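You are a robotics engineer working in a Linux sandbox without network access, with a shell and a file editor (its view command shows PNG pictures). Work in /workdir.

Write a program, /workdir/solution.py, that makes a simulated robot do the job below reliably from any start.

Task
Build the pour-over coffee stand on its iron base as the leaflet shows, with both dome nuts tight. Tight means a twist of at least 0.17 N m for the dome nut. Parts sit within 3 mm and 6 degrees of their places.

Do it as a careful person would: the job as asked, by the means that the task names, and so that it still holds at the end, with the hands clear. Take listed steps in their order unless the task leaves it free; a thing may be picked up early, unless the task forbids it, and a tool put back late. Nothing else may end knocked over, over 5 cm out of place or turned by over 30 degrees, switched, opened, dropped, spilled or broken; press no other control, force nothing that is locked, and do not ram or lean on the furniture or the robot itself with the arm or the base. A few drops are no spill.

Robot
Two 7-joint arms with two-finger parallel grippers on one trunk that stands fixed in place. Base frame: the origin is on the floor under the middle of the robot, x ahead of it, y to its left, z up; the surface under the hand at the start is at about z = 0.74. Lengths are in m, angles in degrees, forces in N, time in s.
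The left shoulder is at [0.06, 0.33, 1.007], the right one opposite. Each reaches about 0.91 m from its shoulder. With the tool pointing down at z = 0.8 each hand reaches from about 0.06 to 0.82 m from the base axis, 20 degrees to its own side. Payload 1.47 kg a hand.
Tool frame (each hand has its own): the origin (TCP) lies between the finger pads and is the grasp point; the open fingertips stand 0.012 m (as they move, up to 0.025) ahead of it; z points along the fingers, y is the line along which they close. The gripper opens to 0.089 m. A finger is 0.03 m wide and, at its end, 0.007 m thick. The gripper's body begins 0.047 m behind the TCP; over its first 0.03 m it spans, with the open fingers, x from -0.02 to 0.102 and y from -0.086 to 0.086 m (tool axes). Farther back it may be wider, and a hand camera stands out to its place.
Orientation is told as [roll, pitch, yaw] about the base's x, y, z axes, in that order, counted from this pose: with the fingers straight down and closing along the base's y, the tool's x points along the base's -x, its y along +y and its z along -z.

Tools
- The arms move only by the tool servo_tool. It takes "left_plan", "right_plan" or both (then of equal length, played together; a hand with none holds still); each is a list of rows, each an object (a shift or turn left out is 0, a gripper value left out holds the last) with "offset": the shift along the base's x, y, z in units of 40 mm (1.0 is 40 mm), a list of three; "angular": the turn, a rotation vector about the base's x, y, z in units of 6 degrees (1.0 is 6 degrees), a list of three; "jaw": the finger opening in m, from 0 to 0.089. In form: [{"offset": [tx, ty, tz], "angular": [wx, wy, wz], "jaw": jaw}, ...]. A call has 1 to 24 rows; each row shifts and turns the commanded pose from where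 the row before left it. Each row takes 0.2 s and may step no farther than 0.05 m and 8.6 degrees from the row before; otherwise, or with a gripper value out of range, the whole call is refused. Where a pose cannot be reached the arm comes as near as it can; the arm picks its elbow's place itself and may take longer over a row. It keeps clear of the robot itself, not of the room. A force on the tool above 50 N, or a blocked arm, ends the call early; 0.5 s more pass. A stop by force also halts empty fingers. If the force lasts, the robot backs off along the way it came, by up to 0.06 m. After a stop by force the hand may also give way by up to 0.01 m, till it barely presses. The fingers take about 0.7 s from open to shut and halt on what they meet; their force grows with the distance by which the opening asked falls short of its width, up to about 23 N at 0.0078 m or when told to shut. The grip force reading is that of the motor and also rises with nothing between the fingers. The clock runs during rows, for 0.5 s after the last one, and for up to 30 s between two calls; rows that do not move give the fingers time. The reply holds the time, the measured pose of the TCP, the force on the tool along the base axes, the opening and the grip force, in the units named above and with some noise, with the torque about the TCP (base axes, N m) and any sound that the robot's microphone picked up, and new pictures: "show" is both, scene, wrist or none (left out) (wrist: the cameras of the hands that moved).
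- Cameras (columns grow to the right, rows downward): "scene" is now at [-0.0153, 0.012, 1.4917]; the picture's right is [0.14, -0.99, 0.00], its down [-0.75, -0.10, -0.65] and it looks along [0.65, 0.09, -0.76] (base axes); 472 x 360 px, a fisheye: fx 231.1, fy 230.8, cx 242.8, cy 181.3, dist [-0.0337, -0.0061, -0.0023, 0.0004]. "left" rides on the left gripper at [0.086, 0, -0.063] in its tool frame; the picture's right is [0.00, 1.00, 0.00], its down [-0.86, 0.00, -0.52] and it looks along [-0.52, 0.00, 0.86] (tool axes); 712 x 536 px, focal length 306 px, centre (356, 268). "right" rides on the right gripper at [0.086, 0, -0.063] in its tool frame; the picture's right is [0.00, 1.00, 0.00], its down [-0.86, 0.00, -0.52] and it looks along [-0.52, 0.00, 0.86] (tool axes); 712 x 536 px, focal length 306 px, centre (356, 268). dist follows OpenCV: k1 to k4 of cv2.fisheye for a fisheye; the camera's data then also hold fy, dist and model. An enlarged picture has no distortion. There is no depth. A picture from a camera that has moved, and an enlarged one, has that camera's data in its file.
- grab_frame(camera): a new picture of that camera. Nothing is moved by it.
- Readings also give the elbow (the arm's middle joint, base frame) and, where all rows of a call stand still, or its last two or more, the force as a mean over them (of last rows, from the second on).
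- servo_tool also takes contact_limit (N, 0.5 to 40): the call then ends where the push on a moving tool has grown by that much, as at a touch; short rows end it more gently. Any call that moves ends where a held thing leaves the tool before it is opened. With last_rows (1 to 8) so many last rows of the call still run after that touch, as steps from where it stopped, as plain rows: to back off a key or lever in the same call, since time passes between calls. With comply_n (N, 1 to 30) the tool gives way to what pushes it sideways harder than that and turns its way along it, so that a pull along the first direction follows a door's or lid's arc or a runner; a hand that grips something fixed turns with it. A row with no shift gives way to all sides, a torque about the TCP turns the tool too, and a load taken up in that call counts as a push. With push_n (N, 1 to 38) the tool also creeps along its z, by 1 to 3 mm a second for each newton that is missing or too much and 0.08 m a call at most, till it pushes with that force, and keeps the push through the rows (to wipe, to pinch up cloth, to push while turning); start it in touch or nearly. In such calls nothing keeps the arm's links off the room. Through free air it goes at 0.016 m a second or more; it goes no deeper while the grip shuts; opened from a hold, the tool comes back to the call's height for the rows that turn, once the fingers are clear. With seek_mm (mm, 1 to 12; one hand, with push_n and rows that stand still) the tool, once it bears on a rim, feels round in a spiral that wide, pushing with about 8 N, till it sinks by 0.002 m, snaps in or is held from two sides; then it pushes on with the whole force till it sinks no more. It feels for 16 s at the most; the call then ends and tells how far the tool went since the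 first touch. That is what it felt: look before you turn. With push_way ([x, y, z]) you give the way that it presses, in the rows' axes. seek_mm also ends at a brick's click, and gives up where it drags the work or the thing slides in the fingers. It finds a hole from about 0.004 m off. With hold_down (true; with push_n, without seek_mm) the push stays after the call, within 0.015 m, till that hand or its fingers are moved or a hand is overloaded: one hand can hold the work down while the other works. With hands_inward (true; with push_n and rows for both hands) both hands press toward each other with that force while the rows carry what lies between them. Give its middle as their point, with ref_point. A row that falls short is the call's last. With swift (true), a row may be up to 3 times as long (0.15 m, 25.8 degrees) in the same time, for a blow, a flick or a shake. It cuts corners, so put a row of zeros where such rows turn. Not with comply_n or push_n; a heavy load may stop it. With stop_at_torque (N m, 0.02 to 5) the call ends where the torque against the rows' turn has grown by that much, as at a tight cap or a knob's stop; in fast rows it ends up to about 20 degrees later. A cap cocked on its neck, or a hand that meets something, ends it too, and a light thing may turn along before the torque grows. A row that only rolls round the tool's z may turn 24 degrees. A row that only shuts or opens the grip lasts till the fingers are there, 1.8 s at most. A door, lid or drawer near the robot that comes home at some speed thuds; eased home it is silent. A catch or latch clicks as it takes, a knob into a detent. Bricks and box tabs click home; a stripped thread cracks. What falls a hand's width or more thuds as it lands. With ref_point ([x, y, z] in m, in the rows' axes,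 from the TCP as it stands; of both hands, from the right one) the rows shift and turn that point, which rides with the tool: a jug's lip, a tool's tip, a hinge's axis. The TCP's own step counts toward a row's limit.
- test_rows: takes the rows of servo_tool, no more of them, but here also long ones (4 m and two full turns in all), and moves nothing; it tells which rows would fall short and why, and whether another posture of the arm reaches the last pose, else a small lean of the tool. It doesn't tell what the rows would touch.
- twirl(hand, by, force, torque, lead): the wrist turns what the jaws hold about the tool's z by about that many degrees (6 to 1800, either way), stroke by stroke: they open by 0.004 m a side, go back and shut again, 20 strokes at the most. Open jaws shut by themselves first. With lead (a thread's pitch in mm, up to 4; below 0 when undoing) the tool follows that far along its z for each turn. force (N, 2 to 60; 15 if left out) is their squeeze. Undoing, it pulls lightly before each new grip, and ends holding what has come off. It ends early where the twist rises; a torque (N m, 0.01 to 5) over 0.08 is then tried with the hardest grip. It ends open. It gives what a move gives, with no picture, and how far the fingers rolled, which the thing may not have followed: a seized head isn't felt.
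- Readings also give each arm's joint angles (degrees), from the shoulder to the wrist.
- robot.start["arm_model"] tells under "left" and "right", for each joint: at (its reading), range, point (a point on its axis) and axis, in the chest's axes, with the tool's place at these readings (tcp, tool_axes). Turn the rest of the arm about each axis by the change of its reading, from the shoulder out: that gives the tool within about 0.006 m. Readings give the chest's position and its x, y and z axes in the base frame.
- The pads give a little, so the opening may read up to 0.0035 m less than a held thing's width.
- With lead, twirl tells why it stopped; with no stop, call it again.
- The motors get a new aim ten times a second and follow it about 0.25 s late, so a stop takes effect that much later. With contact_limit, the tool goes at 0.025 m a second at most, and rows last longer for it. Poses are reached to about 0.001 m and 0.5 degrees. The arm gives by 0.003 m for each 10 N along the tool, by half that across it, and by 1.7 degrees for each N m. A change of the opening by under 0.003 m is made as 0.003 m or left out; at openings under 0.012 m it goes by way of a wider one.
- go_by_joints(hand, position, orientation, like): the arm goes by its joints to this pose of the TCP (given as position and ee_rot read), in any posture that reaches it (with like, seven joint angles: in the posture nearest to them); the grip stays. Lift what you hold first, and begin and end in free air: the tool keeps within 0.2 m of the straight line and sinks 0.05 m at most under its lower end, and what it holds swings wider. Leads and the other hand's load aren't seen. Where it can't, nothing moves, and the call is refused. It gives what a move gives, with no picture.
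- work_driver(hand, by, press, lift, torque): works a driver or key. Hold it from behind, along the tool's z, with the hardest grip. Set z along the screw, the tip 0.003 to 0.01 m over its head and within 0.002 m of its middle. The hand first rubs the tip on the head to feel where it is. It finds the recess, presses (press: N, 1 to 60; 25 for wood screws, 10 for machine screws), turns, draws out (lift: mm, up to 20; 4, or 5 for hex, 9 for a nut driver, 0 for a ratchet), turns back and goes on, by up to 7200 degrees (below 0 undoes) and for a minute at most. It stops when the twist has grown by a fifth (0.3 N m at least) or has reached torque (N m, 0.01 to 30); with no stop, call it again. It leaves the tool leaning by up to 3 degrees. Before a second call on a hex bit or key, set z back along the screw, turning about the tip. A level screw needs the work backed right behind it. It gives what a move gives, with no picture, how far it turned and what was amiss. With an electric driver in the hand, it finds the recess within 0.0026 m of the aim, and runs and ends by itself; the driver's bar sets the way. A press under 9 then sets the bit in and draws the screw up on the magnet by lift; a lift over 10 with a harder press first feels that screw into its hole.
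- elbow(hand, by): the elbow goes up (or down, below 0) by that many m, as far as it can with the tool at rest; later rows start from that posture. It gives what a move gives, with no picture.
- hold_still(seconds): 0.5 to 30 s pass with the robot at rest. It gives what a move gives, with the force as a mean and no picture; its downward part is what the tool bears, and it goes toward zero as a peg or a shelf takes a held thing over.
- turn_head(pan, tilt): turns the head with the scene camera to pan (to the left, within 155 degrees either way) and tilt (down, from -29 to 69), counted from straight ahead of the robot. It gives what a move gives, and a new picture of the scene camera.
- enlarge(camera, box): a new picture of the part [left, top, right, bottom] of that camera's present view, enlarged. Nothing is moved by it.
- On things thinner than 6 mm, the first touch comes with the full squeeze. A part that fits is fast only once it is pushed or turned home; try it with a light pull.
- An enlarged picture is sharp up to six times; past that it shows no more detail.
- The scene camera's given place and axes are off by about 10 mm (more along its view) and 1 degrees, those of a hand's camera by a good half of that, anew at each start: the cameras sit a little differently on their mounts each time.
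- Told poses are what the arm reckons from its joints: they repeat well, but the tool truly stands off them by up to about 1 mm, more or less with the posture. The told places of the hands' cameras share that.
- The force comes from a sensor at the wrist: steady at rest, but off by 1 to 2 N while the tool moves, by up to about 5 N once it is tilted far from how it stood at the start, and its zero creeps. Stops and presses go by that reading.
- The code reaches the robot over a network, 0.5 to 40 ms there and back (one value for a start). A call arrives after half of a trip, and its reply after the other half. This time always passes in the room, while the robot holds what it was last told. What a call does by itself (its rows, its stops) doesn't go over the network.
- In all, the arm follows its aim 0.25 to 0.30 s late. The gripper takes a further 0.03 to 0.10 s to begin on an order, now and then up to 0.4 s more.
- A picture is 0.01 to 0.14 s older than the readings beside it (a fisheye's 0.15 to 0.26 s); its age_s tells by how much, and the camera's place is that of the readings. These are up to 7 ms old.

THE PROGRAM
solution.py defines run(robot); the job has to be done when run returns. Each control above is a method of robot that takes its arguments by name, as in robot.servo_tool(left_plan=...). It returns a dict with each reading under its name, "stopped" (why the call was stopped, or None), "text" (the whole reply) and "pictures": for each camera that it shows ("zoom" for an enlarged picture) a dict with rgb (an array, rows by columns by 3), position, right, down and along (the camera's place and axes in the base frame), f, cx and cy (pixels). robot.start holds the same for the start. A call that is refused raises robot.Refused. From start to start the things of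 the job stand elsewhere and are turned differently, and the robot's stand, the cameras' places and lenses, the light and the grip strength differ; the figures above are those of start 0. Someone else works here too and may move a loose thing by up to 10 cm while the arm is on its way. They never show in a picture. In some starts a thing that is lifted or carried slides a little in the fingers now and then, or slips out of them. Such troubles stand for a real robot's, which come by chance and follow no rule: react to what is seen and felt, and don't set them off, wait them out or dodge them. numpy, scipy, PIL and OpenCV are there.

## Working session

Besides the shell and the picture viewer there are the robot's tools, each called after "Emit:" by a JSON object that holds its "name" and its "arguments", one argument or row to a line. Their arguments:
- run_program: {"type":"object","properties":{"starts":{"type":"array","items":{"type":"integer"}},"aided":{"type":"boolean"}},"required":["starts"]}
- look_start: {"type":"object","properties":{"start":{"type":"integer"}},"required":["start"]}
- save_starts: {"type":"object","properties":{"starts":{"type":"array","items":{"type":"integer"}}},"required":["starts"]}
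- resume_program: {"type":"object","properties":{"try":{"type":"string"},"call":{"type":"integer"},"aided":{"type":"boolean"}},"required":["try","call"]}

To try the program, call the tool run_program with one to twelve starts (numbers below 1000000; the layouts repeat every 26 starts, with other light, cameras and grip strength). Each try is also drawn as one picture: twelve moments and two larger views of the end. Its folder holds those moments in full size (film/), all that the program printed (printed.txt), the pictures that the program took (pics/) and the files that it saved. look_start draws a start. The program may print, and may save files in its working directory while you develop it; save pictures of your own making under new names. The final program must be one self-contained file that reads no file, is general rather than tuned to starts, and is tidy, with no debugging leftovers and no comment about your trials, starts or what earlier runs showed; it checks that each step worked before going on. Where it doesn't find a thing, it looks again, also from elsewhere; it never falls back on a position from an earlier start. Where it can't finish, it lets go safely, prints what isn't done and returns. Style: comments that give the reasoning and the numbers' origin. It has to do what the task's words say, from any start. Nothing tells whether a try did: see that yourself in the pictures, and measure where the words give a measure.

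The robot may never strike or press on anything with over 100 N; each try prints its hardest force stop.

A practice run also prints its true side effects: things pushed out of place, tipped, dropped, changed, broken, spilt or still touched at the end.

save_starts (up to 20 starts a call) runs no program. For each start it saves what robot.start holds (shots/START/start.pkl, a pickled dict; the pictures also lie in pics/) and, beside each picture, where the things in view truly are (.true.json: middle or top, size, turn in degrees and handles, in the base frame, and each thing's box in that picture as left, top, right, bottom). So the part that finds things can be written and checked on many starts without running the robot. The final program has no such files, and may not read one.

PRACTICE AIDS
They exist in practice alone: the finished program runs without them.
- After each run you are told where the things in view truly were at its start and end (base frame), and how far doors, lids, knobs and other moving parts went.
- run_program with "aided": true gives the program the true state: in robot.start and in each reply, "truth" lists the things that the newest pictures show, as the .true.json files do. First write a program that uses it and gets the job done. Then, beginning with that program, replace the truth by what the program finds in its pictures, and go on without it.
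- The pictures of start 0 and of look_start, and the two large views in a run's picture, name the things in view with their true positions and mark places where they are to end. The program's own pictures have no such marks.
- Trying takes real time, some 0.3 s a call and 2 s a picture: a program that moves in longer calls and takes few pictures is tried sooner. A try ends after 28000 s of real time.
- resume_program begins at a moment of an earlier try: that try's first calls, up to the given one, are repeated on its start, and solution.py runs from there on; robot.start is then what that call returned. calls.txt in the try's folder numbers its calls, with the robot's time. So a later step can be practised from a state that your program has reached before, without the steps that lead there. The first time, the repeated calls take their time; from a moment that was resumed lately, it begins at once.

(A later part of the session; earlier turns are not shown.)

```bash
cd /workdir && cat src/g_job.py
```

```text
# ---------------------------------------------------------------- the job

class Seat(namedtuple('Seat', 'kind host offset depth')):
    """Where a part goes: its pose on the host, and how far above that the two can first touch."""

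    def pose(self):
        return self.host.pose @ self.offset


HIGH = 1.02  # a hand at this height passes over the finished stand (0.94) with its camera
# Further freedoms for a fit: of a thing that was seen before and rests as it did then; of one between
# flat pads, which can slide along the tool's x and z and turn about its y; and of one that is seated.
NEAR = (20, 20, 2, 0.01, 0.01, 10)
IN_HAND = (10, 0.7, 10, 0.4, 10, 0.4)
IN_SEAT = (1, 1, 10, 3, 3, 3)
# The reach of a foot that goes into a hole, from its middle toward the diagonal.
FOOT = {'post': 11.3 * MM, 'beaker': 30 * MM, 'dripper': 24.5 * MM}


def socket(kind, pose):
    """For a post in its seat, the socket round it, whose edges are easily taken for the post's."""
    return [apply(pose, block(13, 13, 0, 24))] if kind == 'post' else []


class Job:
    def __init__(self, robot):
        self.mishaps = Trouble, robot.Refused
        self.arms = [Arm(robot, side) for side in ('left', 'right')]
        self.parts, self.fixtures, self.stand = [], [], []
        self.area, self.first_views = TABLE_AREA, []
        self.held = self.in_hand = None  # the part in the fingers, and its pose in the tool frame
        self.grip, self.failed = None, Counter()  # the last grip used, and how often each has failed

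    def of_kind(self, kind):
        return [part for part in self.parts if part.kind == kind]

    def loose(self):
        return [part for part in self.parts if part not in self.stand]

    def others(self, *things):
        return [thing for thing in self.parts + self.fixtures if thing not in things]

    # ------------------------------------------------------------ finding everything

    def look_round(self):
        """Survey the table with both hands, from other places too if need be."""
        right = self.arms[1]
        right.swing(station(right, PARK))
        for nudge in NUDGES:
            try:
                return self.find_parts([survey(arm, nudge) for arm in self.arms])
            except Trouble as trouble:
                print(f'Looking round: {trouble}.')
        raise Trouble('the parts were not all found')

    def find_parts(self, own_views):
        """Find every part in the two hands' pictures, and from them what stands round about."""
        views, table = own_views[0] + own_views[1], self.arm.table
        parts, area = [], TABLE_AREA
        for kind, facts in KINDS.items():
            found = sightings(kind, views, table, area, parts)[:facts.count]
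            if sum(seen.support > facts.support for seen in found) < facts.count:
                raise Trouble(f'a {kind} is missing')
            parts += [Thing(kind, seen.pose) for seen in found]
            if kind == 'base':
                base = parts[0]
                area = own_area(views, table, base)
                # Each arm is off in height by its own millimetre or two.
                for arm, own in zip(self.arms, own_views):
                    arm.table = fit(base.shape, base.pose, own, UPRIGHT).pose[2, 3]
        self.parts, self.stand, self.area = parts, [base], area
        self.first_views = self.without(self.loose(), views)
        a, b = [post.pose[:3, 3] for post in self.of_kind('post')]
        _, back, low, high = area
        self.fixtures = [
            Thing('holder', shift(*(a + b)[:2] / 2, table) @ spin(z=heading(a - b))),
            Thing('rest', shift(z=-KINDS['bridge'].foot) @ self.of_kind('bridge')[0].pose),
            Thing('leaflet', shift(back, 0, table)),
            Thing('neighbour', shift(0.6, low, table) @ spin(z=-90)),
            Thing('neighbour', shift(0.6, high, table) @ spin(z=90))]

    @staticmethod
    def without(parts, views):
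        return [view.hiding([body for part in parts for body in part.bodies()]) for view in views]

    def look_again(self, seat):
        """Find the base and all loose parts anew; go on looking from elsewhere while one is missing."""
        views, missing = [], [self.stand[0]] + self.loose()
        for nudge, beyond in zip(NUDGES, (0.08, 0.2, 0.2)):
            for arm in sorted(self.arms, key=lambda arm: arm is not self.arm):
                self.use(arm)
                for place in SURVEY[1:]:
                    self.fly(station(arm, place, nudge))
                    arm.set_jaw(OPEN)
                    views.append(arm.look())
            for part in list(missing):
                seen = self.see(part, watching(views, part.corners()))
                if seen.support > 0.7 and seen.count > 60:
                    self.update(part, seen.pose)
                    missing.remove(part)
            for part in list(missing):
                known = [other for other in self.parts if other not in missing and other.kind != 'base']
                hints = [part.pose] + [shift(z=5 * MM) @ seat.pose()] * (part.kind == seat.kind)
                # All but the flat parts can roll over the tape.
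                area = self.area + np.array([0, 0, -beyond, beyond]) * (KINDS[part.kind].lying is not None)
                merit, pose = search(part, hints, self.without(known, views), self.first_views, self.arm.table, area)
                D('FOUND', part.kind, _fmt(pose), round(merit, 2), 'was', _fmt(part.pose))
                if merit > 0.45:
                    self.update(part, pose)
                    missing.remove(part)
            if not missing:
                return
        raise Lost(f'the {missing[0].kind} is nowhere to be seen')

    # ------------------------------------------------------------ moving about

    def use(self, arm):
        """Work with this arm from now on; the other one makes way."""
        if arm is not self.arm:
            self.fly(station(self.arm, PARK))
            for thing in self.others():
                thing.pose = shift(z=arm.table - self.arm.table) @ thing.pose
            self.arm = arm

    def fly(self, goal):
        """Take the empty hand over everything to a high pose, with the arm in a fresh posture."""
        arm = self.arm
        if arm.aim[2, 3] < HIGH - MM:
            arm.go(arm.leaned(shift(z=HIGH - arm.aim[2, 3]) @ arm.aim), rest=0)
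        arm.swing(arm.leaned(shift(z=max(0, HIGH - goal[2, 3])) @ goal, 15 * MM))

    def travel(self, goal):
        """Carry the held part up, across and down, in separate calls so that no corner is cut."""
        arm = self.arm
        arm.go(arm.leaned(LIFT @ arm.aim), step=0.01)
        points = np.vstack([hand_points(self.grip.opening, self.grip.width), filled(self.held.bodies(self.in_hand))])
        across = way_across(arm, goal, points, self.others(self.held))
        if across[0][2, 3] > arm.aim[2, 3] + MM:
            arm.go(across[0], rest=0)
        arm.go(*across[1:], rest=0)
        arm.go(arm.leaned(goal))

    def clear_of(self, part, tool):
        """The tool pose drawn back and raised till the whole hand is 15 mm over the part."""
        lowest = apply(tool @ BACK, hand_points(self.grip.opening, self.grip.width))[:, 2].min()
        return self.arm.leaned(shift(z=max(0, part.corners()[:, 2].max() + 15 * MM - lowest)) @ tool @ BACK)

    # ------------------------------------------------------------ measuring

    def unhidden(self, thing, views):
        """The views without the parts that stand in front of the thing."""
        middle, clear = thing.corners().mean(0), []
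        for view in views:
            eye = view.pose[:3, 3]
            bodies = [body for other in self.parts if other not in (thing, self.held) for body in other.bodies()
                      if np.linalg.norm(body.mean(0) - eye) < np.linalg.norm(middle - eye)
                      and body[:, 2].max() > thing.pose[2, 3] + 10 * MM]
            if self.held not in (None, thing):
                bodies += self.held.bodies(view.tool @ self.in_hand)
            clear.append(view.hiding(bodies))
        return clear

    def see(self, thing, views, freedom=NEAR, slack=4 * MM):
        """Fit a standing thing near where it is expected."""
        views = self.unhidden(thing, views)
        _, pose = scan(thing.shape, [thing.pose], views, slack, MM)[0]
        return fit(thing.shape, pose, views, freedom)

    def locate(self, thing, views):
        """Bring a standing thing's pose up to date."""
        seen = self.see(thing, views)
        if seen.support < 0.4:
            raise Trouble(f'the {thing.kind} is not where it was')
        self.update(thing, seen.pose)

    def update(self, thing, pose):
        """What has been built moves as one."""
        change = pose @ inverse(thing.pose)
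        for moved in self.stand if thing in self.stand else [thing]:
            moved.pose = change @ moved.pose

    def expect(self, parts, view):
        """Make sure that no part is gone from a place which the view shows well."""
        for part in parts:
            seen = self.see(part, [view])
            if seen.count > 60 and seen.support < 0.35:
                raise Trouble(f'the {part.kind} is not where it was')

    def measure_grip(self, views, background=()):
        """See how the held part sits in the fingers, leaving out bodies behind it that would mislead.

        Returns whether it was seen clearly.
        """
        part, tool = self.held, views[0].tool
        part.pose = tool @ self.in_hand
        if not self.holding():
            raise Trouble(f'the {part.kind} is no longer in the fingers')
        views = [view.hiding(background) for view in views]
        # The bridge's ring can also roll between the pads.
        freedom, rolls = (IN_HAND[:5] + (5,), range(-20, 21, 2)) if part.kind == 'bridge' else (IN_HAND, [0])
        seen = fit(part.shape, part.pose, views, freedom, frame=tool)
        if seen.support < 0.75:  # it may have slid farther than a fit reaches
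            guesses = [tool @ spin(y=angle) @ self.in_hand @ spin(z=roll)
                       for angle in range(-24, 25, 2) for roll in rolls]
            for _, guess in scan(part.shape, guesses, views, 10 * MM, MM, tool[:3, ::2].T)[:3]:
                other = fit(part.shape, guess, views, freedom, frame=tool)
                if other.support > seen.support + 0.1 and other.count > 0.5 * seen.count:
                    seen = other
        if seen.support < 0.4:
            return False
        D('  GRIP', np.round((inverse(tool) @ seen.pose @ inverse(self.in_hand))[:3, 3] * 1e3, 1), np.round(turn_between(self.in_hand, inverse(tool) @ seen.pose), 1))
        part.pose, self.in_hand = seen.pose, inverse(tool) @ seen.pose
        return True

    def inspect(self, part, seat):
        """See that the part sits in its seat, and note just where.

        The look is slantwise from the robot's side, where heights and leans show. The limits are
        the task's 3 mm and 6 degrees, less what this measurement may be off sideways.
        """
        arm, base = self.arm, self.stand[0]
        self.fly(shift(*base.pose[:2, 3]) @ hand(-0.09, 0, HIGH, -170 * arm.sign))
        arm.set_jaw(OPEN)
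        view = arm.look()
        self.locate(base, [view])
        part.pose = seat.pose() @ spin(z=heading((inverse(seat.pose()) @ part.pose)[:3, 0]))
        views = self.unhidden(part, [view, arm.look(part.corners())])
        seen = fit(part.shape, part.pose, [view.hiding(socket(part.kind, part.pose)) for view in views], IN_SEAT)
        off = inverse(part.pose) @ seen.pose
        D('  SITS', part.kind, round(seen.support, 2), seen.count, _fmt(off))
        close = np.linalg.norm(off[:3, 3]) < 3 * MM and apart(seen.pose, part.pose) < 2.4 * MM and lean(off) < 5
        if seen.support < 0.4 or not close:
            raise Trouble(f'the {part.kind} does not sit in its place')
        part.pose = part.pose @ shift(*off[:2, 3])

    # ------------------------------------------------------------ taking and setting down

    def take(self, part, plan, wary):
        """Grip a part. If wary, see first that no loose part has been moved."""
        arm, self.grip = plan.arm, plan.grip
        self.use(arm)
        part.pose = part.pose @ spin(z=plan.pick_turn)
        self.fly(self.clear_of(part, part.pose @ plan.grip.tool))
        if wary:
            arm.settle()
            self.expect(self.loose(), arm.look())
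        arm.go(self.clear_of(part, part.pose @ plan.grip.tool), jaw=plan.grip.opening)
        self.locate(part, [arm.look(), arm.look(part.corners())])
        tool = part.pose @ plan.grip.tool
        arm.go(self.clear_of(part, tool), rest=0)
        touched = arm.feel(tool @ BACK, 5 * MM) or arm.feel(tool, 5 * MM)
        # Within the last 3 mm, the tips have only met what the part rests on.
        if np.linalg.norm((arm.pose - tool)[:3, 3]) > (3 if touched else 5) * MM:
            raise Trouble(f'the fingers did not get all the way to the {part.kind}')
        if touched:
            arm.rise(1.5 * MM)
        seen = self.see(part, [arm.look()])
        if seen.support < 0.35 or apart(seen.pose, part.pose) > 4 * MM:
            raise Trouble(f'the {part.kind} is not between the fingers')
        if plan.grip.makeshift:
            # Fingers that come at full speed flick a fallen cone away, so they take their smallest steps.
            arm.set_jaw(*np.minimum(plan.grip.width + MM * np.array([10, 7, 4, 1, -2]), plan.grip.opening))
        arm.set_jaw(0)
        self.held, self.in_hand = part, inverse(arm.pose) @ part.pose
        if not self.holding():
            width, self.held = arm.opening, None
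            arm.set_jaw(plan.grip.opening)
            raise Trouble(f'the fingers closed to {width / MM:.0f} mm on the {part.kind}')

    def holding(self):
        """Whether the opening fits the part; the pads give by up to 3.5 mm."""
        return self.held is not None and max(self.grip.width - 6 * MM, MM) < self.arm.opening < self.grip.width + 5 * MM

    def tool_for(self, pose, plan):
        """The tool pose that brings the held part to the pose, turned about as planned."""
        period = KINDS[self.held.kind].period
        turn = heading((spin(z=plan.put_turn) @ plan.grip.tool @ self.in_hand)[:3, 0])
        turn -= wrap(turn, period) if period else 0
        return pose @ spin(z=turn) @ inverse(self.in_hand)

    def edge_in(self, seated, depth, attempt):
        """Start the held part's foot into its hole edge first. Returns whether it met the rim.

        A socket leaves 0.35 mm a side, less than the arm's error, and a foot that is dragged over
        the rim turns the part in the fingers. Leaned toward a diagonal, so that this side is 5.5 mm
        lower, the foot dips into the hole from 3.5 mm aside. It is moved till it bears on the wall,
        let down along it and set upright.
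        """
        arm, reach = self.arm, FOOT[self.held.kind]
        slant = math.degrees(math.asin(5.5 * MM / (2 * reach)))

        def tool(share, aside, height):
            return shift(z=height) @ seated @ edge @ shift(aside * MM) @ spin(y=share * slant) @ inverse(edge)

        def dip():
            return (arm.pose @ edge - seated @ edge)[2, 3] + 0.3 * MM

        # Each attempt goes on to the next diagonal toward which the arm can lean.
        for diagonal in range(attempt, attempt + 4):
            edge = self.in_hand @ spin(z=45 + 90 * diagonal) @ shift(reach)
            if arm.spare_reach(tool(1, 3.5, depth + 12 * MM)) > 5 * MM:
                break
        arm.go(tool(1, -3.5, depth + 12 * MM), step=0.01, rest=0)
        if not arm.feel(tool(1, -3.5, depth - 14 * MM), 1.2 * MM, 3):
            return False
        arm.follow([tool(1, 2.1, dip())], 1.5 * MM, rest=1)
        arm.feel(tool(1, 2.1, dip() - 3.3 * MM), MM, 3)
        height = dip()
        D('  dip', round((height - depth) * 1e3, 1))
        # The part gives way in the fingers, so the push against the wall has to go on all the while.
        arm.follow([tool(share, 3.5 - 1.4 * share, height) for share in (0.85, 0.7, 0.55, 0.4, 0.2, 0)])
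        if not arm.feel(tool(0, 2.1, height - 4 * MM), 1.5 * MM):
            arm.follow([tool(0, 0.7, height - 4 * MM)], rest=0)
        return True

    def put(self, seat, plan):
        """Bring the held part into its seat, by sight and then by feel."""
        arm, part = self.arm, self.held

        def goal(height):
            return arm.leaned(shift(z=height) @ self.tool_for(seat.pose(), plan))

        def still_to_go():
            return (arm.pose @ self.in_hand - seat.pose())[2, 3]

        # From a little behind, the camera sees the seat beside the part's foot.
        behind = shift(*-25 * MM * spin(z=heading(goal(0)[:3, 0]))[:3, 0])
        self.travel(behind @ goal(seat.depth + 15 * MM))
        for attempt in range(5):
            views = [arm.look()]
            if part.kind in ('post', 'nut'):
                views.append(arm.look(np.vstack([apply(seat.pose(), block(15, 15, 0, 25)),
                                                 apply(arm.pose @ self.in_hand, block(15, 15, 0, 20))])))
            if not self.measure_grip(views, socket(part.kind, seat.pose())):
                raise Trouble(f'the {part.kind} is not seen clearly in the fingers')
            self.locate(seat.host, views)
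            arm.go(goal(seat.depth + 15 * MM), step=0.01, rest=0)
            if part.kind == 'post' or (attempt and part.kind in FOOT):
                started = self.edge_in(goal(0), seat.depth, attempt)
            else:
                started = True
            touched = started and arm.feel(shift(z=-10 * MM - still_to_go()) @ arm.aim, 1.5 * MM)
            D('  left', started, touched, round(still_to_go() * 1e3, 2), np.round((arm.pose - goal(0))[:2, 3] * 1e3, 2))
            # A part that has missed stands a whole depth too high; a nut meets its thread 8 mm up.
            if touched and still_to_go() < (10 * MM if part.kind == 'nut' else min(0.65 * seat.depth, 7 * MM)):
                return
            arm.go(arm.leaned(shift(z=seat.depth + 15 * MM - still_to_go()) @ arm.aim), step=0.01, rest=0)
            arm.go(arm.leaned(behind @ goal(seat.depth + 15 * MM)), step=0.01)
        raise Trouble(f'the {part.kind} does not go into its place')

    def set_aside(self, spot, plan):
        """Set the held part down in a pose on the table."""
        arm, part = self.arm, self.held
        self.travel(shift(z=25 * MM) @ self.tool_for(spot, plan))
        self.measure_grip([arm.look()])
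        arm.go(shift(z=15 * MM) @ self.tool_for(spot, plan), step=0.01)
        arm.feel(shift(z=-10 * MM) @ self.tool_for(spot, plan), 1.5 * MM, 3)
        self.release()
        part.pose = shift(*(part.pose - spot)[:2, 3]) @ spot

    def screw(self):
        """Run the nut down its M6 thread (1 mm a turn, six turns) and tighten it.

        A call lasts a minute, which is about three turns. The task wants 0.17 N m; 0.25 is asked
        for, since the wrist's torque reading is off by a few hundredths.
        """
        for _ in range(6):
            stopped = self.arm.twirl(by=1800, lead=1.0, torque=0.25)
            if stopped and 'torque asked for' in stopped:
                return
        self.held = None
        raise Trouble('the nut does not come tight')

    def release(self):
        """Open by 7 mm a side and draw back along the fingers, then rise clear."""
        arm, part = self.arm, self.held
        part.pose, self.held = arm.pose @ self.in_hand, None
        arm.set_jaw(min(self.grip.opening, arm.opening + 14 * MM))
        clear = self.clear_of(part, arm.aim)
        arm.go(arm.leaned(arm.aim @ BACK), step=0.01, rest=0)
        arm.go(clear, rest=0)

    # ------------------------------------------------------------ the steps

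    def obstacles(self, part):
        """What a hand at the part has to keep clear of; not the neighbour's place if it lies in it."""
        return [thing for thing in self.others(part)
                if thing.kind != 'neighbour' or thing.gap(part.corners()) > 0]

    def relays(self, part, at_part, at_seat):
        """Poses on the table from which the part could go on: (merit, part, pose, plan to get there)."""
        def rated(pose, *stages):
            legs = [best_plan(start, end, self.failed) for start, end in zip(stages, stages[1:])]
            merits = [leg.merit for leg in legs]
            # Each leg is a further chance of a mishap.
            return 0.8 * min(merits) + 0.2 * np.mean(merits) - 2 * MM * (len(legs) - 1), part, pose, legs[0]

        things = self.others(part)
        for spot in free_spots(self.arms, part.pose, self.area, self.arm.table, things):
            at_spot = holds(self.arms, part.kind, spot, things)
            yield rated(spot, at_part, at_spot, at_seat)
            for side in lying(part.kind, 90) if lean(part.pose) > 30 else []:
                at_side = holds(self.arms, part.kind, spot @ side, things)
                yield rated(spot @ side, at_part, at_side, at_spot, at_seat)

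    def fetch(self, seat, wary):
        """Take a part for the seat, by way of free spots if no one grip can do it all."""
        parts = [part for part in self.loose() if part.kind == seat.kind]
        for stage in range(4):
            at_seat = holds(self.arms, seat.kind, seat.pose(), self.others(seat.host), seat=True)
            at_part = {part: holds(self.arms, part.kind, part.pose, self.obstacles(part)) for part in parts}
            plans = {part: best_plan(at_part[part], at_seat, self.failed) for part in parts}
            part = max(parts, key=lambda part: plans[part].merit)
            plan, spot = plans[part], None
            if plan.merit < 2 * MM and stage < 3:
                relay = max((relay for part in parts for relay in self.relays(part, at_part[part], at_seat)),
                            key=lambda relay: relay[0])
                if relay[0] > plan.merit:
                    _, part, spot, plan = relay
            D('PLAN', seat.kind, plan.arm.side, round(plan.merit * 1e3, 1), 'grip', [g is plan.grip for g in GRIPS[seat.kind]].index(True), plan.pick_turn, plan.put_turn, _fmt(part.pose), 'relay ' + _fmt(spot) if spot is not None else '')
            # The hand's model is generous and the approach ends at a touch, so a tight plan is still tried.
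            if plan.merit < -16 * MM:
                break
            table = self.arm.table
            self.take(part, plan, wary)
            if spot is None:
                return part, plan
            self.set_aside(shift(z=self.arm.table - table) @ spot, plan)
        raise Trouble(f'no hand can get at the {seat.kind} and its place')

    def free_hand(self):
        """After a mishap, put a part that is still held on a free spot, or just draw back."""
        arm, part = self.arm, self.held
        if self.holding():
            grip, things = dataclasses.replace(self.grip, tool=inverse(self.in_hand)), self.others(part)
            spot = free_spots([arm], arm.pose, self.area, arm.table, things)[0]
            options = [(*best_turn(arm, part.kind, grip, pose, things), pose)
                       for pose in [spot] + [spot @ side for side in lying(part.kind, 90)]]
            merit, turn, pose = max(options, key=lambda option: min(option[0], 0))
            self.set_aside(pose, Plan(merit, arm, grip, 0, turn))
        else:
            self.held = None
            arm.follow([arm.leaned(arm.aim @ BACK)], step=0.01, rest=0)

    def bring(self, seat, wary):
        """Get a part into the seat, and let go of it there."""
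        for part in self.loose():
            off = inverse(seat.pose()) @ part.pose
            if part.kind == seat.kind == 'nut' and apart(off, shift()) < 3 * MM and abs(off[2, 3]) < 12 * MM:
                # This one is on its stud already, so it must not be lifted.
                at_part = holds(self.arms, 'nut', part.pose, self.others(part, seat.host), seat=True)
                self.take(part, best_plan(at_part, at_part, self.failed), wary)
                break
        else:
            part, plan = self.fetch(seat, wary)
            self.put(seat, plan)
        if part.kind == 'nut':
            self.screw()
        self.release()
        return part

    def fit_part(self, seat):
        """One of the leaflet's steps, with fresh starts after a mishap."""
        for attempt in range(8):
            try:
                if attempt:
                    self.free_hand()
                    self.look_again(seat)
                part = self.bring(seat, wary=not attempt)
                self.inspect(part, seat)
                self.stand.append(part)
                return part
            except self.mishaps as trouble:
                print(f'Fitting the {seat.kind}: {trouble}.')
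                D('TROUBLE', trouble)
                self.failed[self.arm, self.grip] += 1
                if isinstance(trouble, Lost):
                    break
        raise Trouble(f'the {seat.kind} could not be fitted')

    def far_first(self, seats):
        """Seats for a pair of parts, so ordered that the second part is not carried past the first."""
        source = next(part for part in self.loose() if part.kind == seats[0].kind)
        return sorted(seats, key=lambda seat: -apart(seat.pose(), source.pose))

    def build(self):
        """The leaflet's steps in their order. The heights are those of the parts' shapes."""
        base, ends = self.stand[0], (SOCKET_X, -SOCKET_X)
        for seat in self.far_first([Seat('post', base, shift(x, 0, PLATE_TOP), SOCKET_TOP - PLATE_TOP) for x in ends]):
            self.fit_part(seat)
        self.fit_part(Seat('beaker', base, shift(z=PLATE_TOP), 6 * MM))
        bridge = self.fit_part(Seat('bridge', base, shift(z=PLATE_TOP + POST_WOOD), POST_TOP - POST_WOOD))
        for seat in self.far_first([Seat('nut', bridge, shift(x, 0, BRIDGE_THICK), 12 * MM) for x in ends]):
            self.fit_part(seat)
        dripper = self.fit_part(Seat('dripper', bridge, shift(z=-4 * MM), 12 * MM))
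        # The filter has 2 mm of play. It goes on the base's axis, or that would add to the dripper's play.
        x, y = (inverse(dripper.pose) @ base.pose)[:2, 3]
        self.fit_part(Seat('filter', dripper, shift(x, y, 16.5 * MM), 50 * MM))

    def finish(self):
        """Put down what is still held, take the hand away, and tell what is not done."""
        try:
            if self.held is not None:
                self.free_hand()
            self.fly(station(self.arm, PARK))
        except self.mishaps as trouble:
            print(f'Clearing away: {trouble}.')
        undone = Counter({kind: facts.count for kind, facts in KINDS.items() if kind != 'base'})
        undone -= Counter(part.kind for part in self.stand)
        print(f'Not in place: {", ".join(undone.elements())}.' if undone else 'The stand is built.')


def run(robot):
    job = Job(robot)
    try:
        job.look_round()
        job.build()
    except job.mishaps as trouble:
        print(f'Giving up: {trouble}.')
    job.finish()
```

```bash
cd /workdir && cat src/a_head.py src/b_shapes.py && cat tmp/drop.py tmp/exp9.py; ls runs | tail -20
```

```text
"""Build the pour-over coffee stand: posts, beaker, bridge, dome nuts, dripper, filter.

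The parts are found by fitting their outlines to the hand cameras' pictures. A held part is
measured again in the hand, by the camera that also sees its seat, so that the errors of camera
and arm cancel and a part that slid in the fingers is still set down right. Each step is checked
by feel and in a picture; after a mishap the parts are searched for anew and the step is redone.
Lengths are in m and angles in degrees. A pose is a 4 x 4 matrix in the base frame.
"""
import copy
import dataclasses
import functools
import itertools
import math
from collections import Counter, namedtuple

import cv2
import numpy as np
from scipy import ndimage
from scipy.optimize import least_squares
from scipy.spatial import ConvexHull
from scipy.spatial.transform import Rotation

MM = 0.001


class Trouble(Exception):
    """A step did not work out; the text says what was seen or felt."""


class Lost(Trouble):
    """A part was not found from any side, so trying again is of no use."""


# ---------------------------------------------------------------- poses

def shift(x=0.0, y=0.0, z=0.0):
    pose = np.eye(4)
    pose[:3, 3] = x, y, z
    return pose


def spin(x=0.0, y=0.0, z=0.0):
    """The turn by a rotation vector in degrees."""
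    pose = np.eye(4)
    pose[:3, :3] = Rotation.from_rotvec([x, y, z], degrees=True).as_matrix()
    return pose


def apply(pose, points):
    return np.asarray(points) @ pose[:3, :3].T + pose[:3, 3]


def inverse(pose):
    return np.linalg.inv(pose)


def turn_between(a, b):
    """The rotation vector (base axes, degrees) that takes pose a's axes to pose b's."""
    return Rotation.from_matrix(b[:3, :3] @ a[:3, :3].T).as_rotvec(degrees=True)


def heading(vector):
    return math.degrees(math.atan2(vector[1], vector[0]))


def lean(pose):
    """The angle between the pose's z and the vertical."""
    return math.degrees(math.acos(np.clip(pose[2, 2], -1, 1)))


def apart(a, b):
    """The distance between two poses, seen from above."""
    return float(np.linalg.norm(a[:2, 3] - b[:2, 3]))


def wrap(angle, period=360):
    return (angle + period / 2) % period - period / 2


# ---------------------------------------------------------------- the parts' shapes
# Sizes are in mm, measured on the parts from several calibrated views. A shape is a list of
# convex pieces; its origin lies in the middle of its underside, with z up.
# A cue weighs the relative steps of red, green and blue from outside to inside of an outline;
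# relative steps do not depend on the light's brightness or the camera's colour cast.
BRASS = (1.0, 0.0, -1.0)     # more saturated than the wooden table
GOLD = (1.2, 0.0, -0.4)      # a bright brass rim against dark iron or shadow
DARK = (-0.6, -0.3, 0.0)     # iron and black plastic
WALNUT = (0.0, -0.6, -0.3)   # short of green and blue beside wood, iron and brass alike
GREEN = (-1.5, 1.5, 0.0)     # glaze
GLASS = (-4.0, 3.0, 1.0)     # only a tint, hence the high gain
CORK = (1.0, -1.5, -0.5)     # the beaker's band: redder and darker than glass and table
GLARE = (0.0, 0.0, 0.5)      # flat brass that mirrors a lamp
LIGHT = (0.8, 0.0, 0.0)      # a pale floor or wall inside a dark rim
RED = (3.0, -3.8, 0.8)       # walnut alone, and not the tape or a shadow
GREY = (-1.5, 0.0, 1.5)      # steel mesh, less saturated than the table

# A solid piece hides the outlines of its fellows. A mark is a line drawn on the part; with a
# window, it shows only where it is seen through that opening. Of two cues, either will do.
Piece = namedtuple('Piece', 'corners cues solid window')


def block(half_x, half_y, z0, z1, x=0.0, y=0.0):
    return MM * np.array(list(itertools.product(
        (x - half_x, x + half_x), (y - half_y, y + half_y), {z0, z1})))


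def lathe(*profile):
    """The corners of a round body with these (radius, height) pairs."""
    a = np.linspace(0, 2 * np.pi, 48, endpoint=False)
    return MM * np.vstack([np.c_[r * np.cos(a), r * np.sin(a), np.full(len(a), z)]
                           for r, z in profile])


def rounded(corners, radius):
    """The body, grown all round by the radius."""
    ways = np.array([way for way in itertools.product((-1, 0, 1), repeat=3) if any(way)])
    grown = np.vstack(corners[:, None] + MM * radius * ways / np.linalg.norm(ways, axis=1, keepdims=True))
    return grown[ConvexHull(grown).vertices]


def solid(corners, *cues):
    return Piece(corners, np.resize(cues, (2, 3)) if cues else None, True, None)


def mark(corners, *cues, sign=1, window=None):
    return Piece(corners, sign * np.resize(cues, (2, 3)), False, window)


# The same measures, where the steps need them by name.
SOCKET_X, SOCKET_TOP, PLATE_TOP = 76 * MM, 38 * MM, 14 * MM
POST_WOOD, POST_TOP = 112 * MM, 132 * MM
BEAKER_TOP, BRIDGE_THICK = 92 * MM, 8 * MM

SHAPES = {
    'base': [solid(np.vstack([block(98, 50, 2, 12), block(96.5, 48.5, 0, 14)]), DARK)]
    + [piece for x in (-76, 76) for piece in (
        solid(block(11.35, 11.35, 14, 38, x)),
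        mark(block(11.35, 11.35, 38, 38, x), GOLD),
        mark(block(8.35, 8.35, 38, 38, x), GOLD, sign=-1))]
    + [solid(lathe((33.6, 14), (33.6, 20))), mark(lathe((33.6, 20)), GOLD), mark(lathe((31, 20)), GOLD, sign=-1)],
    'post': [solid(rounded(block(6.8, 6.8, 1.2, 110.8), 1.2), WALNUT, BRASS),
             solid(lathe((3, 112), (3, 129), (2, 132))),
             mark(lathe((3, 112), (3, 129), (2, 132)), BRASS)],
    'beaker': [solid(lathe((29, 0), (30, 2), (30, 92)), GLASS, LIGHT)]
    + [mark(lathe((30.1, z)), CORK, np.negative(CORK)) for z in (56, 78)],
    'bridge': [solid(block(87.9, 10.9, 0.1, 7.9), BRASS, GLARE),
               solid(lathe((34, 0), (35, 1), (35, 7), (34, 8)), BRASS, GLARE)],
    'nut': [solid(lathe((12.2, 0), (12.2, 12.5)), BRASS),
            solid(lathe((10.2, 12.5), (9.4, 15.4), (7.2, 18.4), (3.9, 20.3), (0, 21)), BRASS)],
    # Both cones mirror the table, so their rims and floors are the lines to go by.
    'dripper': [solid(lathe((28.2, 16), (46, 65.4))), solid(lathe((33, 10.5), (33, 13.5))),
                solid(lathe((24.5, 0), (24.5, 10))),
                mark(lathe((45.8, 65.3)), GREEN), mark(lathe((42.5, 66.5)), LIGHT, sign=-1),
                mark(lathe((23.1, 16.2)), LIGHT, window=lathe((42, 66.5)))],
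    'filter': [solid(lathe((21.5, 0), (45.8, 64.8))),
               mark(lathe((43, 58.3), (45.8, 64.8)), DARK, np.negative(GREEN)),
               mark(lathe((41, 58.6)), LIGHT, window=lathe((43, 64.8))),
               mark(lathe((20.5, 2.3)), LIGHT, window=lathe((42, 64.8)))],
    # These are only kept clear of. A neighbour's place and the leaflet begin at x = 0.
    'holder': [solid(block(57, 28, 0, 8)), solid(block(47, 17, 8, 32))],
    'rest': [solid(block(59, 6, 0, 5)), solid(block(6, 24, 0, 14, 59)), solid(block(6, 24, 0, 14, -59))],
    'neighbour': [solid(block(200, 600, 0, 60, 225)), solid(block(200, 600, 0, 160, 360))],
    'leaflet': [solid(np.vstack([block(90, 800, 0, 0, 90), block(1, 800, 280, 280, 90)]))],
}
# A part that has fallen over shows its side, and may lie against any background.
TOPPLED = {
    'post': [solid(SHAPES['post'][0].corners, RED), *SHAPES['post'][1:]],
    'dripper': [solid(piece.corners, GREEN) for piece in SHAPES['dripper'] if piece.solid],
    'filter': [solid(SHAPES['filter'][0].corners, GREY, DARK), SHAPES['filter'][1]],
}
# The cones can also come to rest on their rims.
UPTURNED = {
    'dripper': TOPPLED['dripper'],
    'filter': [TOPPLED['filter'][0], mark(lathe((21.5, 0)), GREY)],
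}


def shape_at(kind, pose):
    if kind in UPTURNED and lean(pose) > 135:
        return UPTURNED[kind]
    return TOPPLED[kind] if kind in TOPPLED and lean(pose) > 45 else SHAPES[kind]


OPEN = 0.089  # the gripper's full opening


def tip_ahead(opening):
    """How far the fingertips stand ahead of the TCP: on their 55 mm links, 12 mm open and 25 mm shut."""
    return math.sqrt(0.055 ** 2 - (opening / 2 - 0.009) ** 2) - 0.030


def finger_blocks(opening, sizes=((16, 7, 0, 16), (16, 13, 16, 42), (19, 24, 42, 55), (20, 41, 55, 85))):
    """Both fingers in the tool frame, from the tip to the knuckle.

    Each block has a half width, a thickness, and how far behind the tip it begins and ends.
    """
    half, tip = opening / 2 / MM, tip_ahead(opening) / MM
    return [block(width, thick / 2, tip - back, tip - front, y=side * (half + thick / 2))
            for side in (-1, 1) for width, thick, front, back in sizes]


def filled(bodies):
    """Points at most 12 mm apart all through the boxes round these bodies."""
    return np.vstack([list(itertools.product(*(np.linspace(a, b, int((b - a) / 0.012) + 2)
                                                for a, b in zip(body.min(0), body.max(0)))))
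                      for body in bodies])


@functools.lru_cache(None)
def hand_points(opening, width):
    """The hand in the tool frame, open and shut on this width, as measured with the other hand's camera."""
    tip = tip_ahead(opening) / MM
    body = filled(finger_blocks(opening) + finger_blocks(width)[::4] + [
        block(11, 55 + 0.37 * opening / MM, tip - 90, tip - 55),            # knuckles
        block(26, 54, -85, -47), block(39, 54, -160, -85),                  # body
        block(13, 18, -121, -77, x=-43),                                    # cable box
        block(25, 9, -125, -85, x=55), block(21, 17, -100, -55, x=91),      # bracket and camera
        block(50, 50, -260, -160)])                                         # wrist
    # The last bend of the arm may stand out to any side.
    return np.vstack([body, lathe((85, -205), (115, -215), (120, -250), (110, -290))])


@functools.lru_cache(None)
def facets(kind):
    """For each solid piece of a shape: its box and the planes of its faces."""
    return [(piece.corners.min(0), piece.corners.max(0),
             np.unique(ConvexHull(piece.corners).equations.round(6), axis=0))
            for piece in SHAPES[kind] if piece.solid]

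# ---- drop harness
Job.screw = lambda self: self.arm.twirl(by=150, lead=1.0, torque=0.25)
_ins=Job.inspect
def _in2(self,part,seat):
    try: _ins(self,part,seat)
    except Trouble:
        if part.kind!='nut': raise
Job.inspect=_in2
_cnt=[None]; _servo=Arm.servo; _todo=[]; _rng=[None]
def _sv(self,rows,**o):
    if _cnt[0] is not None:
        if _cnt[0]<len(rows):
            k=min(_cnt[0],19); _cnt[0]=None; rows=[dict(r) for r in rows[:k+3]]; rows[min(k,len(rows)-1)]['jaw']=min(0.089,self.opening+0.008)
            _servo(self,rows+[{'offset':[0,0,0]}]*2); self.aim=self.pose; D('DROP at',_fmt(self.pose)); raise Trouble('dropped on purpose')
        _cnt[0]-=len(rows)
    return _servo(self,rows,**o)
Arm.servo=_sv
_travel=Job.travel
def _tv(self,goal):
    if _rng[0] is None:
        _rng[0]=np.random.default_rng(int(abs(self.stand[0].pose[1,3])*1e7)); _todo[:]=[k for k in DROPS if _rng[0].random()<DROP_P]; D('TODO',_todo)
    if self.held.kind in _todo and self.held not in _dropped:
        _todo.remove(self.held.kind); _dropped.append(self.held); _cnt[0]=int(_rng[0].integers(4,20))
    try: _travel(self,goal)
    finally:
        if _cnt[0] is not None: _todo.append(self.held.kind); _dropped.remove(self.held)
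        _cnt[0]=None
_dropped=[]; Job.travel=_tv
_la=Job.look_again
def _look_again(self,seat):
    _tr.clear()
    try: _la(self,seat)
    finally: D('TRUE',[(t['centre'],t['foot_top_z']) for t in _tr.values() if t['name'].endswith(seat.kind) and 'crank' not in t['name']])
Job.look_again=_look_again; _tr={}
_lk2=Arm.look
def _lk3(self,*a,**k):
    v=_lk2(self,*a,**k)
    for t in _spy[0].truth: _tr[t['name'],tuple(t['centre'])]=t
    return v
Arm.look=_lk3
_fp2=Job.fit_part
def _fp3(self,seat):
    try: return _fp2(self,seat)
    except Trouble as t:
        if seat.kind not in('post','beaker','dripper'): raise
        D('GAVE UP',t); print('GAVE UP',t)
        if seat.kind=='dripper': raise
        self.free_hand(); p=[p for p in self.loose() if p.kind==seat.kind]; p=next((q for q in p if q in _dropped),p[0]); self.parts.remove(p)
        if seat.kind=='post': _broken.append(1)
    finally:
        if seat.kind=='beaker' and _broken: raise Trouble('no posts')
Job.fit_part=_fp3; _broken=[]

DROPS=[]; DROP_P=1
def dev(robot):
    job=Job(robot); job.look_round(); f=job.of_kind('filter')[0]; d=job.of_kind('dripper')[0]
    seat=Seat('filter',d,shift(z=16.5*MM),50*MM); Job.inspect=lambda *a:None
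    rng=np.random.default_rng(int(abs(d.pose[1,3])*1e7)); tv=_travel; state={'n':0}
    def travel(self,goal):
        if not state['n']: return tv(self,goal)
        state['n']=0; a=self.arm; a.go(a.leaned(shift(z=1.04-a.aim[2,3])@a.aim)); g=a.aim.copy(); g[:2,3]=0.56+rng.uniform(-.03,.06),d.pose[1,3]+rng.uniform(0.05,0.1)
        p=self.held.pose[:2,3]; g[:2,3]=a.aim[:2,3]+rng.uniform(-.03,.03,2)+[-0.02,0.03]
        a.go(g,rest=0); a.set_jaw(0.014); raise Trouble('dropped on purpose')
    Job.travel=travel
    for k in range(3):
        state['n']=1
        try: job.fit_part(seat)
        except Trouble as t: print(t); return
        job.stand.remove(f); f.pose=seat.pose(); job.failed.clear(); print('seated',k)
        if k<2:
            job.look_again(seat)
021_start33
021_start35
021_start36
021_start38
022_start0
022_start1
023_start1
024_start1
025_start13
025_start14
025_start15
025_start16
025_start17
025_start18
026_start1
026_start5
027_start1
027_start10
027_start2
027_start6
```

```bash
cd /workdir && cat src/d_arm.py src/z_dev.py; cat lg.sh; grep -v '^ *$' runs/027_start6/printed.txt | cut -c1-200 | head -80
```

```text
# ---------------------------------------------------------------- moving

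FINGERS_DOWN = spin(x=180)  # with the camera on the far side, the wrist is mid-way in its range


def hand(x, y, z, yaw=0.0, tilt=0.0, roll=0.0):
    """A tool pose. The camera stands off toward yaw; tilt swings the fingers that way too."""
    return shift(x, y, z) @ spin(z=yaw) @ spin(y=-tilt) @ spin(x=roll) @ FINGERS_DOWN


class Arm:
    """One arm with its gripper and camera."""

    def __init__(self, robot, side):
        self.robot, self.side = robot, side
        self.sign = 1 if side == 'left' else -1
        self.shoulder = np.array([0.06, 0.33 * self.sign, 1.007])
        self.table = 0.74  # the table's height as this arm reckons it; refined in the survey
        self.read(robot.start)
        # Rows count from the last commanded pose, which the arm misses by up to 0.7 mm.
        self.aim = self.pose
        self.eye = self.told_eye = inverse(self.pose) @ told_camera(robot.start['pictures'][side])
        self.last = None

    def read(self, reply):
        self.reply = reply
        self.pose = shift(*reply[f'{self.side}_position'])
        turn = Rotation.from_euler('xyz', reply[f'{self.side}_ee_rot'], degrees=True)
        self.pose[:3, :3] = turn.as_matrix() @ np.diag([-1, 1, -1])
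        self.opening = reply[f'{self.side}_grip_width']

    def spare_reach(self, pose):
        """By how much the wrist is nearer than a stretched arm and farther than a folded one.

        From the arm model: the links span 0.649 m at most, and the wrist's middle lies 0.247 m
        behind the TCP and 0.076 m off the tool's axis, on the side toward the shoulder.
        """
        way = apply(inverse(pose), self.shoulder) + [0, 0, 0.247]
        span = math.hypot(math.hypot(way[0], way[1]) - 0.076, way[2])
        return min(0.649 - span, span - 0.17)

    def leaned(self, pose, spare=4 * MM):
        """The pose, leaned outward just as far as a stretched arm calls for."""
        outward = spin(z=self.bearing(pose))[:3, 1]
        for angle in np.arange(0, 30, 0.5):
            leaning = spin(*-angle * outward) @ pose
            leaning[:3, 3] = pose[:3, 3]
            if self.spare_reach(leaning) >= spare:
                return leaning
        return pose

    def bearing(self, pose):
        return heading(pose[:3, 3] - self.shoulder)

    def line(self, goal, count, start=None):
        """Poses from start to goal, turning the way round that spares the wrist's range."""
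        start = self.aim if start is None else start
        yaw = wrap(heading(goal[:3, 0]) - heading(start[:3, 0]))
        if abs(yaw) > 45:
            now = self.sign * self.reply[f'{self.side}_joint angles'][6]
            then = now + yaw - self.bearing(goal) + self.bearing(start)
            yaw += wrap(then) - then
        rest, poses = turn_between(start, spin(z=-yaw) @ goal), []
        for t in np.arange(1, count + 1) / count:
            pose = spin(z=yaw * t) @ spin(*rest * t) @ start
            pose[:3, 3] = (1 - t) * start[:3, 3] + t * goal[:3, 3]
            poses.append(pose)
        return poses

    def swing(self, pose):
        """Go by the joints, high above the table, to the posture with the elbow on top.

        Left to itself the elbow wanders from move to move, till a joint is at its end.
        """
        bearing = self.bearing(pose)
        # Shoulder, elbow and wrist lie in one upright plane, with the bends half way in their ranges.
        like = [-self.sign * bearing, 20, 0, 90, 0, 60, self.sign * wrap(heading(pose[:3, 0]) - bearing)]
        turn = Rotation.from_matrix(pose[:3, :3] @ np.diag([-1, 1, -1])).as_euler('xyz', degrees=True)
        try:
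            self.read(self.robot.go_by_joints(hand=self.side, position=pose[:3, 3].tolist(),
                                              orientation=turn.tolist(), like=like))
            self.aim = pose if np.linalg.norm((pose - self.pose)[:3, 3]) < 2 * MM else self.pose
        except self.robot.Refused:
            self.go(*map(self.leaned, self.line(pose, 12)))

    def servo(self, rows, **options):
        """Play rows, 24 to a call. Returns why a call was stopped, or None."""
        for first in range(0, len(rows), 24):
            self.read(self.robot.servo_tool(**{f'{self.side}_plan': rows[first:first + 24]}, **options))
            stopped = self.reply['stopped']
            if stopped or 'out of reach' in self.reply['text']:
                self.aim = self.pose  # the robot now counts from where the tool got
            if stopped and 'left the tool' in stopped:
                raise Trouble(f'a part slipped out of the {self.side} hand')
            if stopped:
                return stopped
        return None

    def follow(self, poses, step=0.03, rest=2, jaw=None, **options):
        """Go through the poses in rows of at most step (m) and 8 degrees, then let the arm settle.

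        A row is told in units of 40 mm and 6 degrees.
        """
        rows = []
        for pose in poses:
            way, turn = pose[:3, 3] - self.aim[:3, 3], turn_between(self.aim, pose)
            count = max(1, math.ceil(np.linalg.norm(way) / step - 1e-6), math.ceil(np.linalg.norm(turn) / 8))
            rows += [{'offset': (way / count / 0.04).tolist(), 'angular': (turn / count / 6).tolist()}] * count
            self.aim = pose
        rows += [{'offset': [0, 0, 0]}] * rest
        if jaw is not None:
            rows[0] = {**rows[0], 'jaw': jaw}
        return self.servo(rows, **options)

    def go(self, *poses, rest=2, **options):
        """A move through free air, which has to arrive."""
        for _ in range(2):
            stopped = self.follow(poses, rest=rest, **options)
            short = np.linalg.norm(self.pose[:3, 3] - poses[-1][:3, 3])
            if stopped:
                raise Trouble(f'the {self.side} arm was {stopped}')
            # The arm sags by up to 2.5 mm, and without rows of rest it is still on its way.
            if short < (3 if rest else 6) * MM and apart(self.aim, poses[-1]) < MM:
                return
            self.aim, poses = self.pose, poses[-1:]
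        if short > 3 * MM:
            raise Trouble(f'the {self.side} arm ended {short / MM:.0f} mm from its aim')

    def rise(self, height, **options):
        self.go(shift(z=height) @ self.aim, **options)

    def feel(self, goal, step, limit=5):
        """Go to the goal, but stop at a touch. Returns whether there was one.

        The motors follow 0.25 s late, so the hand runs on for about one step after a touch.
        """
        start = self.aim
        stopped = self.follow([goal], step, rest=1, contact_limit=limit)
        if stopped and "row's line" in stopped:
            # The rows now count from the point on their line that the tool got to.
            way = (goal - start)[:3, 3]
            share = (self.pose - start)[:3, 3] @ way / (way @ way)
            self.aim = spin(*share * turn_between(start, goal)) @ start
            self.aim[:3, 3] = start[:3, 3] + share * way
        return bool(stopped)

    def twirl(self, **options):
        """Turn the held nut. Returns why that ended, or None."""
        self.read(self.robot.twirl(hand=self.side, **options))
        self.aim = self.pose
        return self.reply['stopped']

    def settle(self):
        self.servo([{'offset': [0, 0, 0]}])

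    def set_jaw(self, *openings):
        self.servo([{'jaw': float(opening)} for opening in openings] + [{'offset': [0, 0, 0]}])

    def look(self, at=None):
        """A picture of the hand's camera; given points, an enlargement of them in the last one."""
        if at is None:
            picture = self.robot.grab_frame(camera=self.side)['pictures'][self.side]
        else:
            uv, size = self.last.project(at), self.last.size
            low, high = uv.min(0) - 8, uv.max(0) + 8
            # Past six times, an enlargement shows no more detail.
            half = size / 2 * np.clip(((high - low) / size).max(), 1 / 6, 1)
            middle = np.clip((low + high) / 2, half, size - half)
            box = np.r_[middle - half, middle + half].round().astype(int).tolist()
            picture = self.robot.enlarge(camera=self.side, box=box)['pictures']['zoom']
        # The picture's data tell the tool's turn more finely than a reply does. The position stays
        # the reply's: the two differ by up to 1 mm, and it is the reply's that the rows go by.
        tool = told_camera(picture) @ inverse(self.told_eye)
        tool[:3, 3] = self.pose[:3, 3]
        self.pose = tool
        view = View(picture, tool, self.eye, self.opening)
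        self.last = view if at is None else self.last
        return view

# ================= DEV TAIL (not part of the program) =================
import sys,pickle,traceback,time as _time
_log=None; _n=[0]; _shots=[]; _truth={}
def D(*a): print(*a,file=_log); _log.flush()
def _fmt(T): return '(%.1f %.1f %.1f) yaw %.1f lean %.1f'%(*(T[:3,3]*1e3),heading(T[:3,0]),lean(T))
_fit=fit
def fit(shape,guess,views,*a,**k):
    r=_fit(shape,guess,views,*a,**k)
    who=sys._getframe(1).f_code.co_name
    if who not in('sightings','refine_mount','<listcomp>') and _log:
        name=next((n for n,s in SHAPES.items() if s is shape),'?'); _n[0]+=1
        D('  fit#%d %s/%s %s v%s sup %.2f n %d moved %s'%(_n[0],sys._getframe(2).f_code.co_name,who,name,[getattr(v,'id',-1) for v in views],r.support,r.count,np.round((r.pose-guess)[:3,3]*1e3,1)),_fmt(r.pose))
        _fits.append((_n[0],name,shape if name=='?' else None,guess,[getattr(v,'id',-1) for v in views],a,dict(k,free=[np.packbits(v.free) for v in views] if len(views)<4 else None),r.pose))
    return r
_fits=[]
_look=Arm.look
def _lk(self,*a,**k):
    v=_look(self,*a,**k); v.id=len(_shots); _shots.append(dict(side=self.side,png=cv2.imencode('.jpg',v.rgb[...,::-1],[cv2.IMWRITE_JPEG_QUALITY,97,cv2.IMWRITE_JPEG_SAMPLING_FACTOR,cv2.IMWRITE_JPEG_SAMPLING_FACTOR_444])[1],pose=v.pose,f=v.f,centre=v.centre,tool=v.tool,opening=v.opening)); return v
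_mount=View.mount
def _mt(self,eye):
    _mount(self,eye)
    if hasattr(self,'id'): _shots[self.id]['pose']=self.pose
View.mount=_mt
Arm.look=_lk
class _Spy:
    def __init__(s,r): s.r=r; s.start=r.start; s.Refused=r.Refused; s.n=0
    def __getattr__(s,name):
        def f(**k):
            r=getattr(s.r,name)(**k); s.n+=1
            s.truth=r.get('truth') or []
            if name in('grab_frame','enlarge'): return r
            side='left' if 'left_plan' in k or k.get('hand')=='left' else 'right'
            opt={a:b for a,b in k.items() if not a.endswith('_plan') and a not in('position','orientation','like','hand')}
            if side+'_position' in r:
                known=('time:','left_','right_','chest','head pan','left joints allow','right joints allow')
                extra=[l for l in r['text'].split('\n') if not l.startswith(known)]
                fr=sys._getframe(1); names=[]
                while fr and len(names)<3:
                    if fr.f_code.co_name not in('servo','follow','go'): names.append(fr.f_code.co_name)
                    fr=fr.f_back
                D('%d t%.0f %s %s %s'%(s.n,r['time'],side[0].upper(),'<'.join(names[:2]),opt or ''),np.round(np.array(r[side+'_position'])*1e3,1).tolist(),'F',r[side+'_ft_force'],'T',r[side+'_ft_torque'],'jaw %.1f/%.0f'%(r[side+'_grip_width']*1e3,r[side+'_grip_force']),'q',[int(q) for q in r[side+'_joint angles']],'STOP '+str(r['stopped']).replace('the force on the tool changed by as much as was asked; the commanded pose now lies on the row\'s line, as far along as the tool got','TOUCH') if r['stopped'] else '',[e for e in extra if e!=r['stopped']] or '')
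            else: D(s.n,name,r['text'])
            return r
        return f
def _save():
    out=_shots
    pickle.dump(dict(states=_states,views=out,fits=[(n,name,None if sh is None else [tuple(p) for p in sh],g,ids,a,k,T) for n,name,sh,g,ids,a,k,T in _fits]),open('data.pkl','wb'))
_states=[]; _spy=[None]; _fp=Job.fit_part
def _dump(job):
    th=job.parts+job.fixtures
    return dict(call=_spy[0].n,things=[(t.kind,t.pose.tolist()) for t in th],np=len(job.parts),stand=[th.index(t) for t in job.stand],area=[float(a) for a in job.area],arm=job.arms.index(job.arm),
      arms=[dict(told_eye=a.told_eye.tolist(),table=float(a.table),eye=a.eye.tolist(),aim=a.aim.tolist()) for a in job.arms])
def _fit_part(self,seat):
    if _skip: return _skip.pop(0)
    _states.append(_dump(self)); D('STEP',len(self.stand),seat.kind,'call',_spy[0].n,'real %.0f'%(_time.time()-_t0)); return _fp(self,seat)
Job.fit_part=_fit_part; _skip=[]; _t0=_time.time()
def _restore(robot,st):
    P=robot.start.setdefault('pictures',{})
    for s_ in('left','right'): P.setdefault(s_,dict(position=[0,0,0],right=[1,0,0],down=[0,1,0],along=[0,0,1]))
    job=Job(robot); th=[Thing(k,np.array(p)) for k,p in st['things']]
    job.parts,job.fixtures=th[:st['np']],th[st['np']:]; job.stand=[th[i] for i in st['stand']]; job.area=tuple(st['area']); job.arm=job.arms[st['arm']]
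    for a,d in zip(job.arms,st['arms']): a.told_eye,a.table,a.eye,a.aim=np.array(d['told_eye']),d['table'],np.array(d['eye']),np.array(d['aim'])
    _skip[:]=job.stand[1:]; _spy[0].n=st['call']; ff=job.far_first
    def far_first(seats):
        done=[t for t in job.stand if t.kind==seats[0].kind]
        return sorted(seats,key=lambda s:apart(s.pose(),done[0].pose)) if done else ff(seats)
    job.far_first=far_first
    return job
_run=globals().get('run')
def run(robot):
    global _log
    _log=open('log.txt','w'); t=_time.time()
    _spy[0]=_Spy(robot)
    try: (globals().get('dev') or _run)(_spy[0])
    except Exception: D(traceback.format_exc()); print('CRASH',traceback.format_exc()[-200:])
    import resource; D('real',round(_time.time()-t),'cpu',round(_time.process_time()),'MB',resource.getrusage(0).ru_maxrss//1024); _save()
#!/bin/bash
# lg.sh RUN [from-pattern] : condensed log
f=$(ls -d /workdir/runs/$1 | tail -1)/log.txt
sed -n "/${2:-PLAN}/,\$p" $f | grep -v -E '^[0-9]+ t[0-9]+ . (travel|fly|take|swing|put|release|settle)<[a-z_<>]* +\[.*q \[[-0-9, ]*\] *$' | sed -E 's/ T \[[^]]*\]//; s/ +/ /g; s/(locate|measure_grip|fit_part)\/see //; s/\{.contact_limit.: [0-9.]*\}//; s/stopped in row ([0-9]+) \([a-z]+ hand\): TOUCH/touch\1/' | cut -c1-${W:-330}
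Fitting the filter: dropped on purpose.
seated 0
Fitting the filter: a part slipped out of the right hand.
seated 1
Fitting the filter: dropped on purpose.
Fitting the filter: the fingers closed to 60 mm on the filter.
Fitting the filter: the fingers closed to 61 mm on the filter.
Fitting the filter: the fingers closed to 61 mm on the filter.
Fitting the filter: the fingers closed to 62 mm on the filter.
Fitting the filter: the fingers closed to 60 mm on the filter.
Fitting the filter: the fingers closed to 62 mm on the filter.
Fitting the filter: a part slipped out of the left hand.
the filter could not be fitted
```

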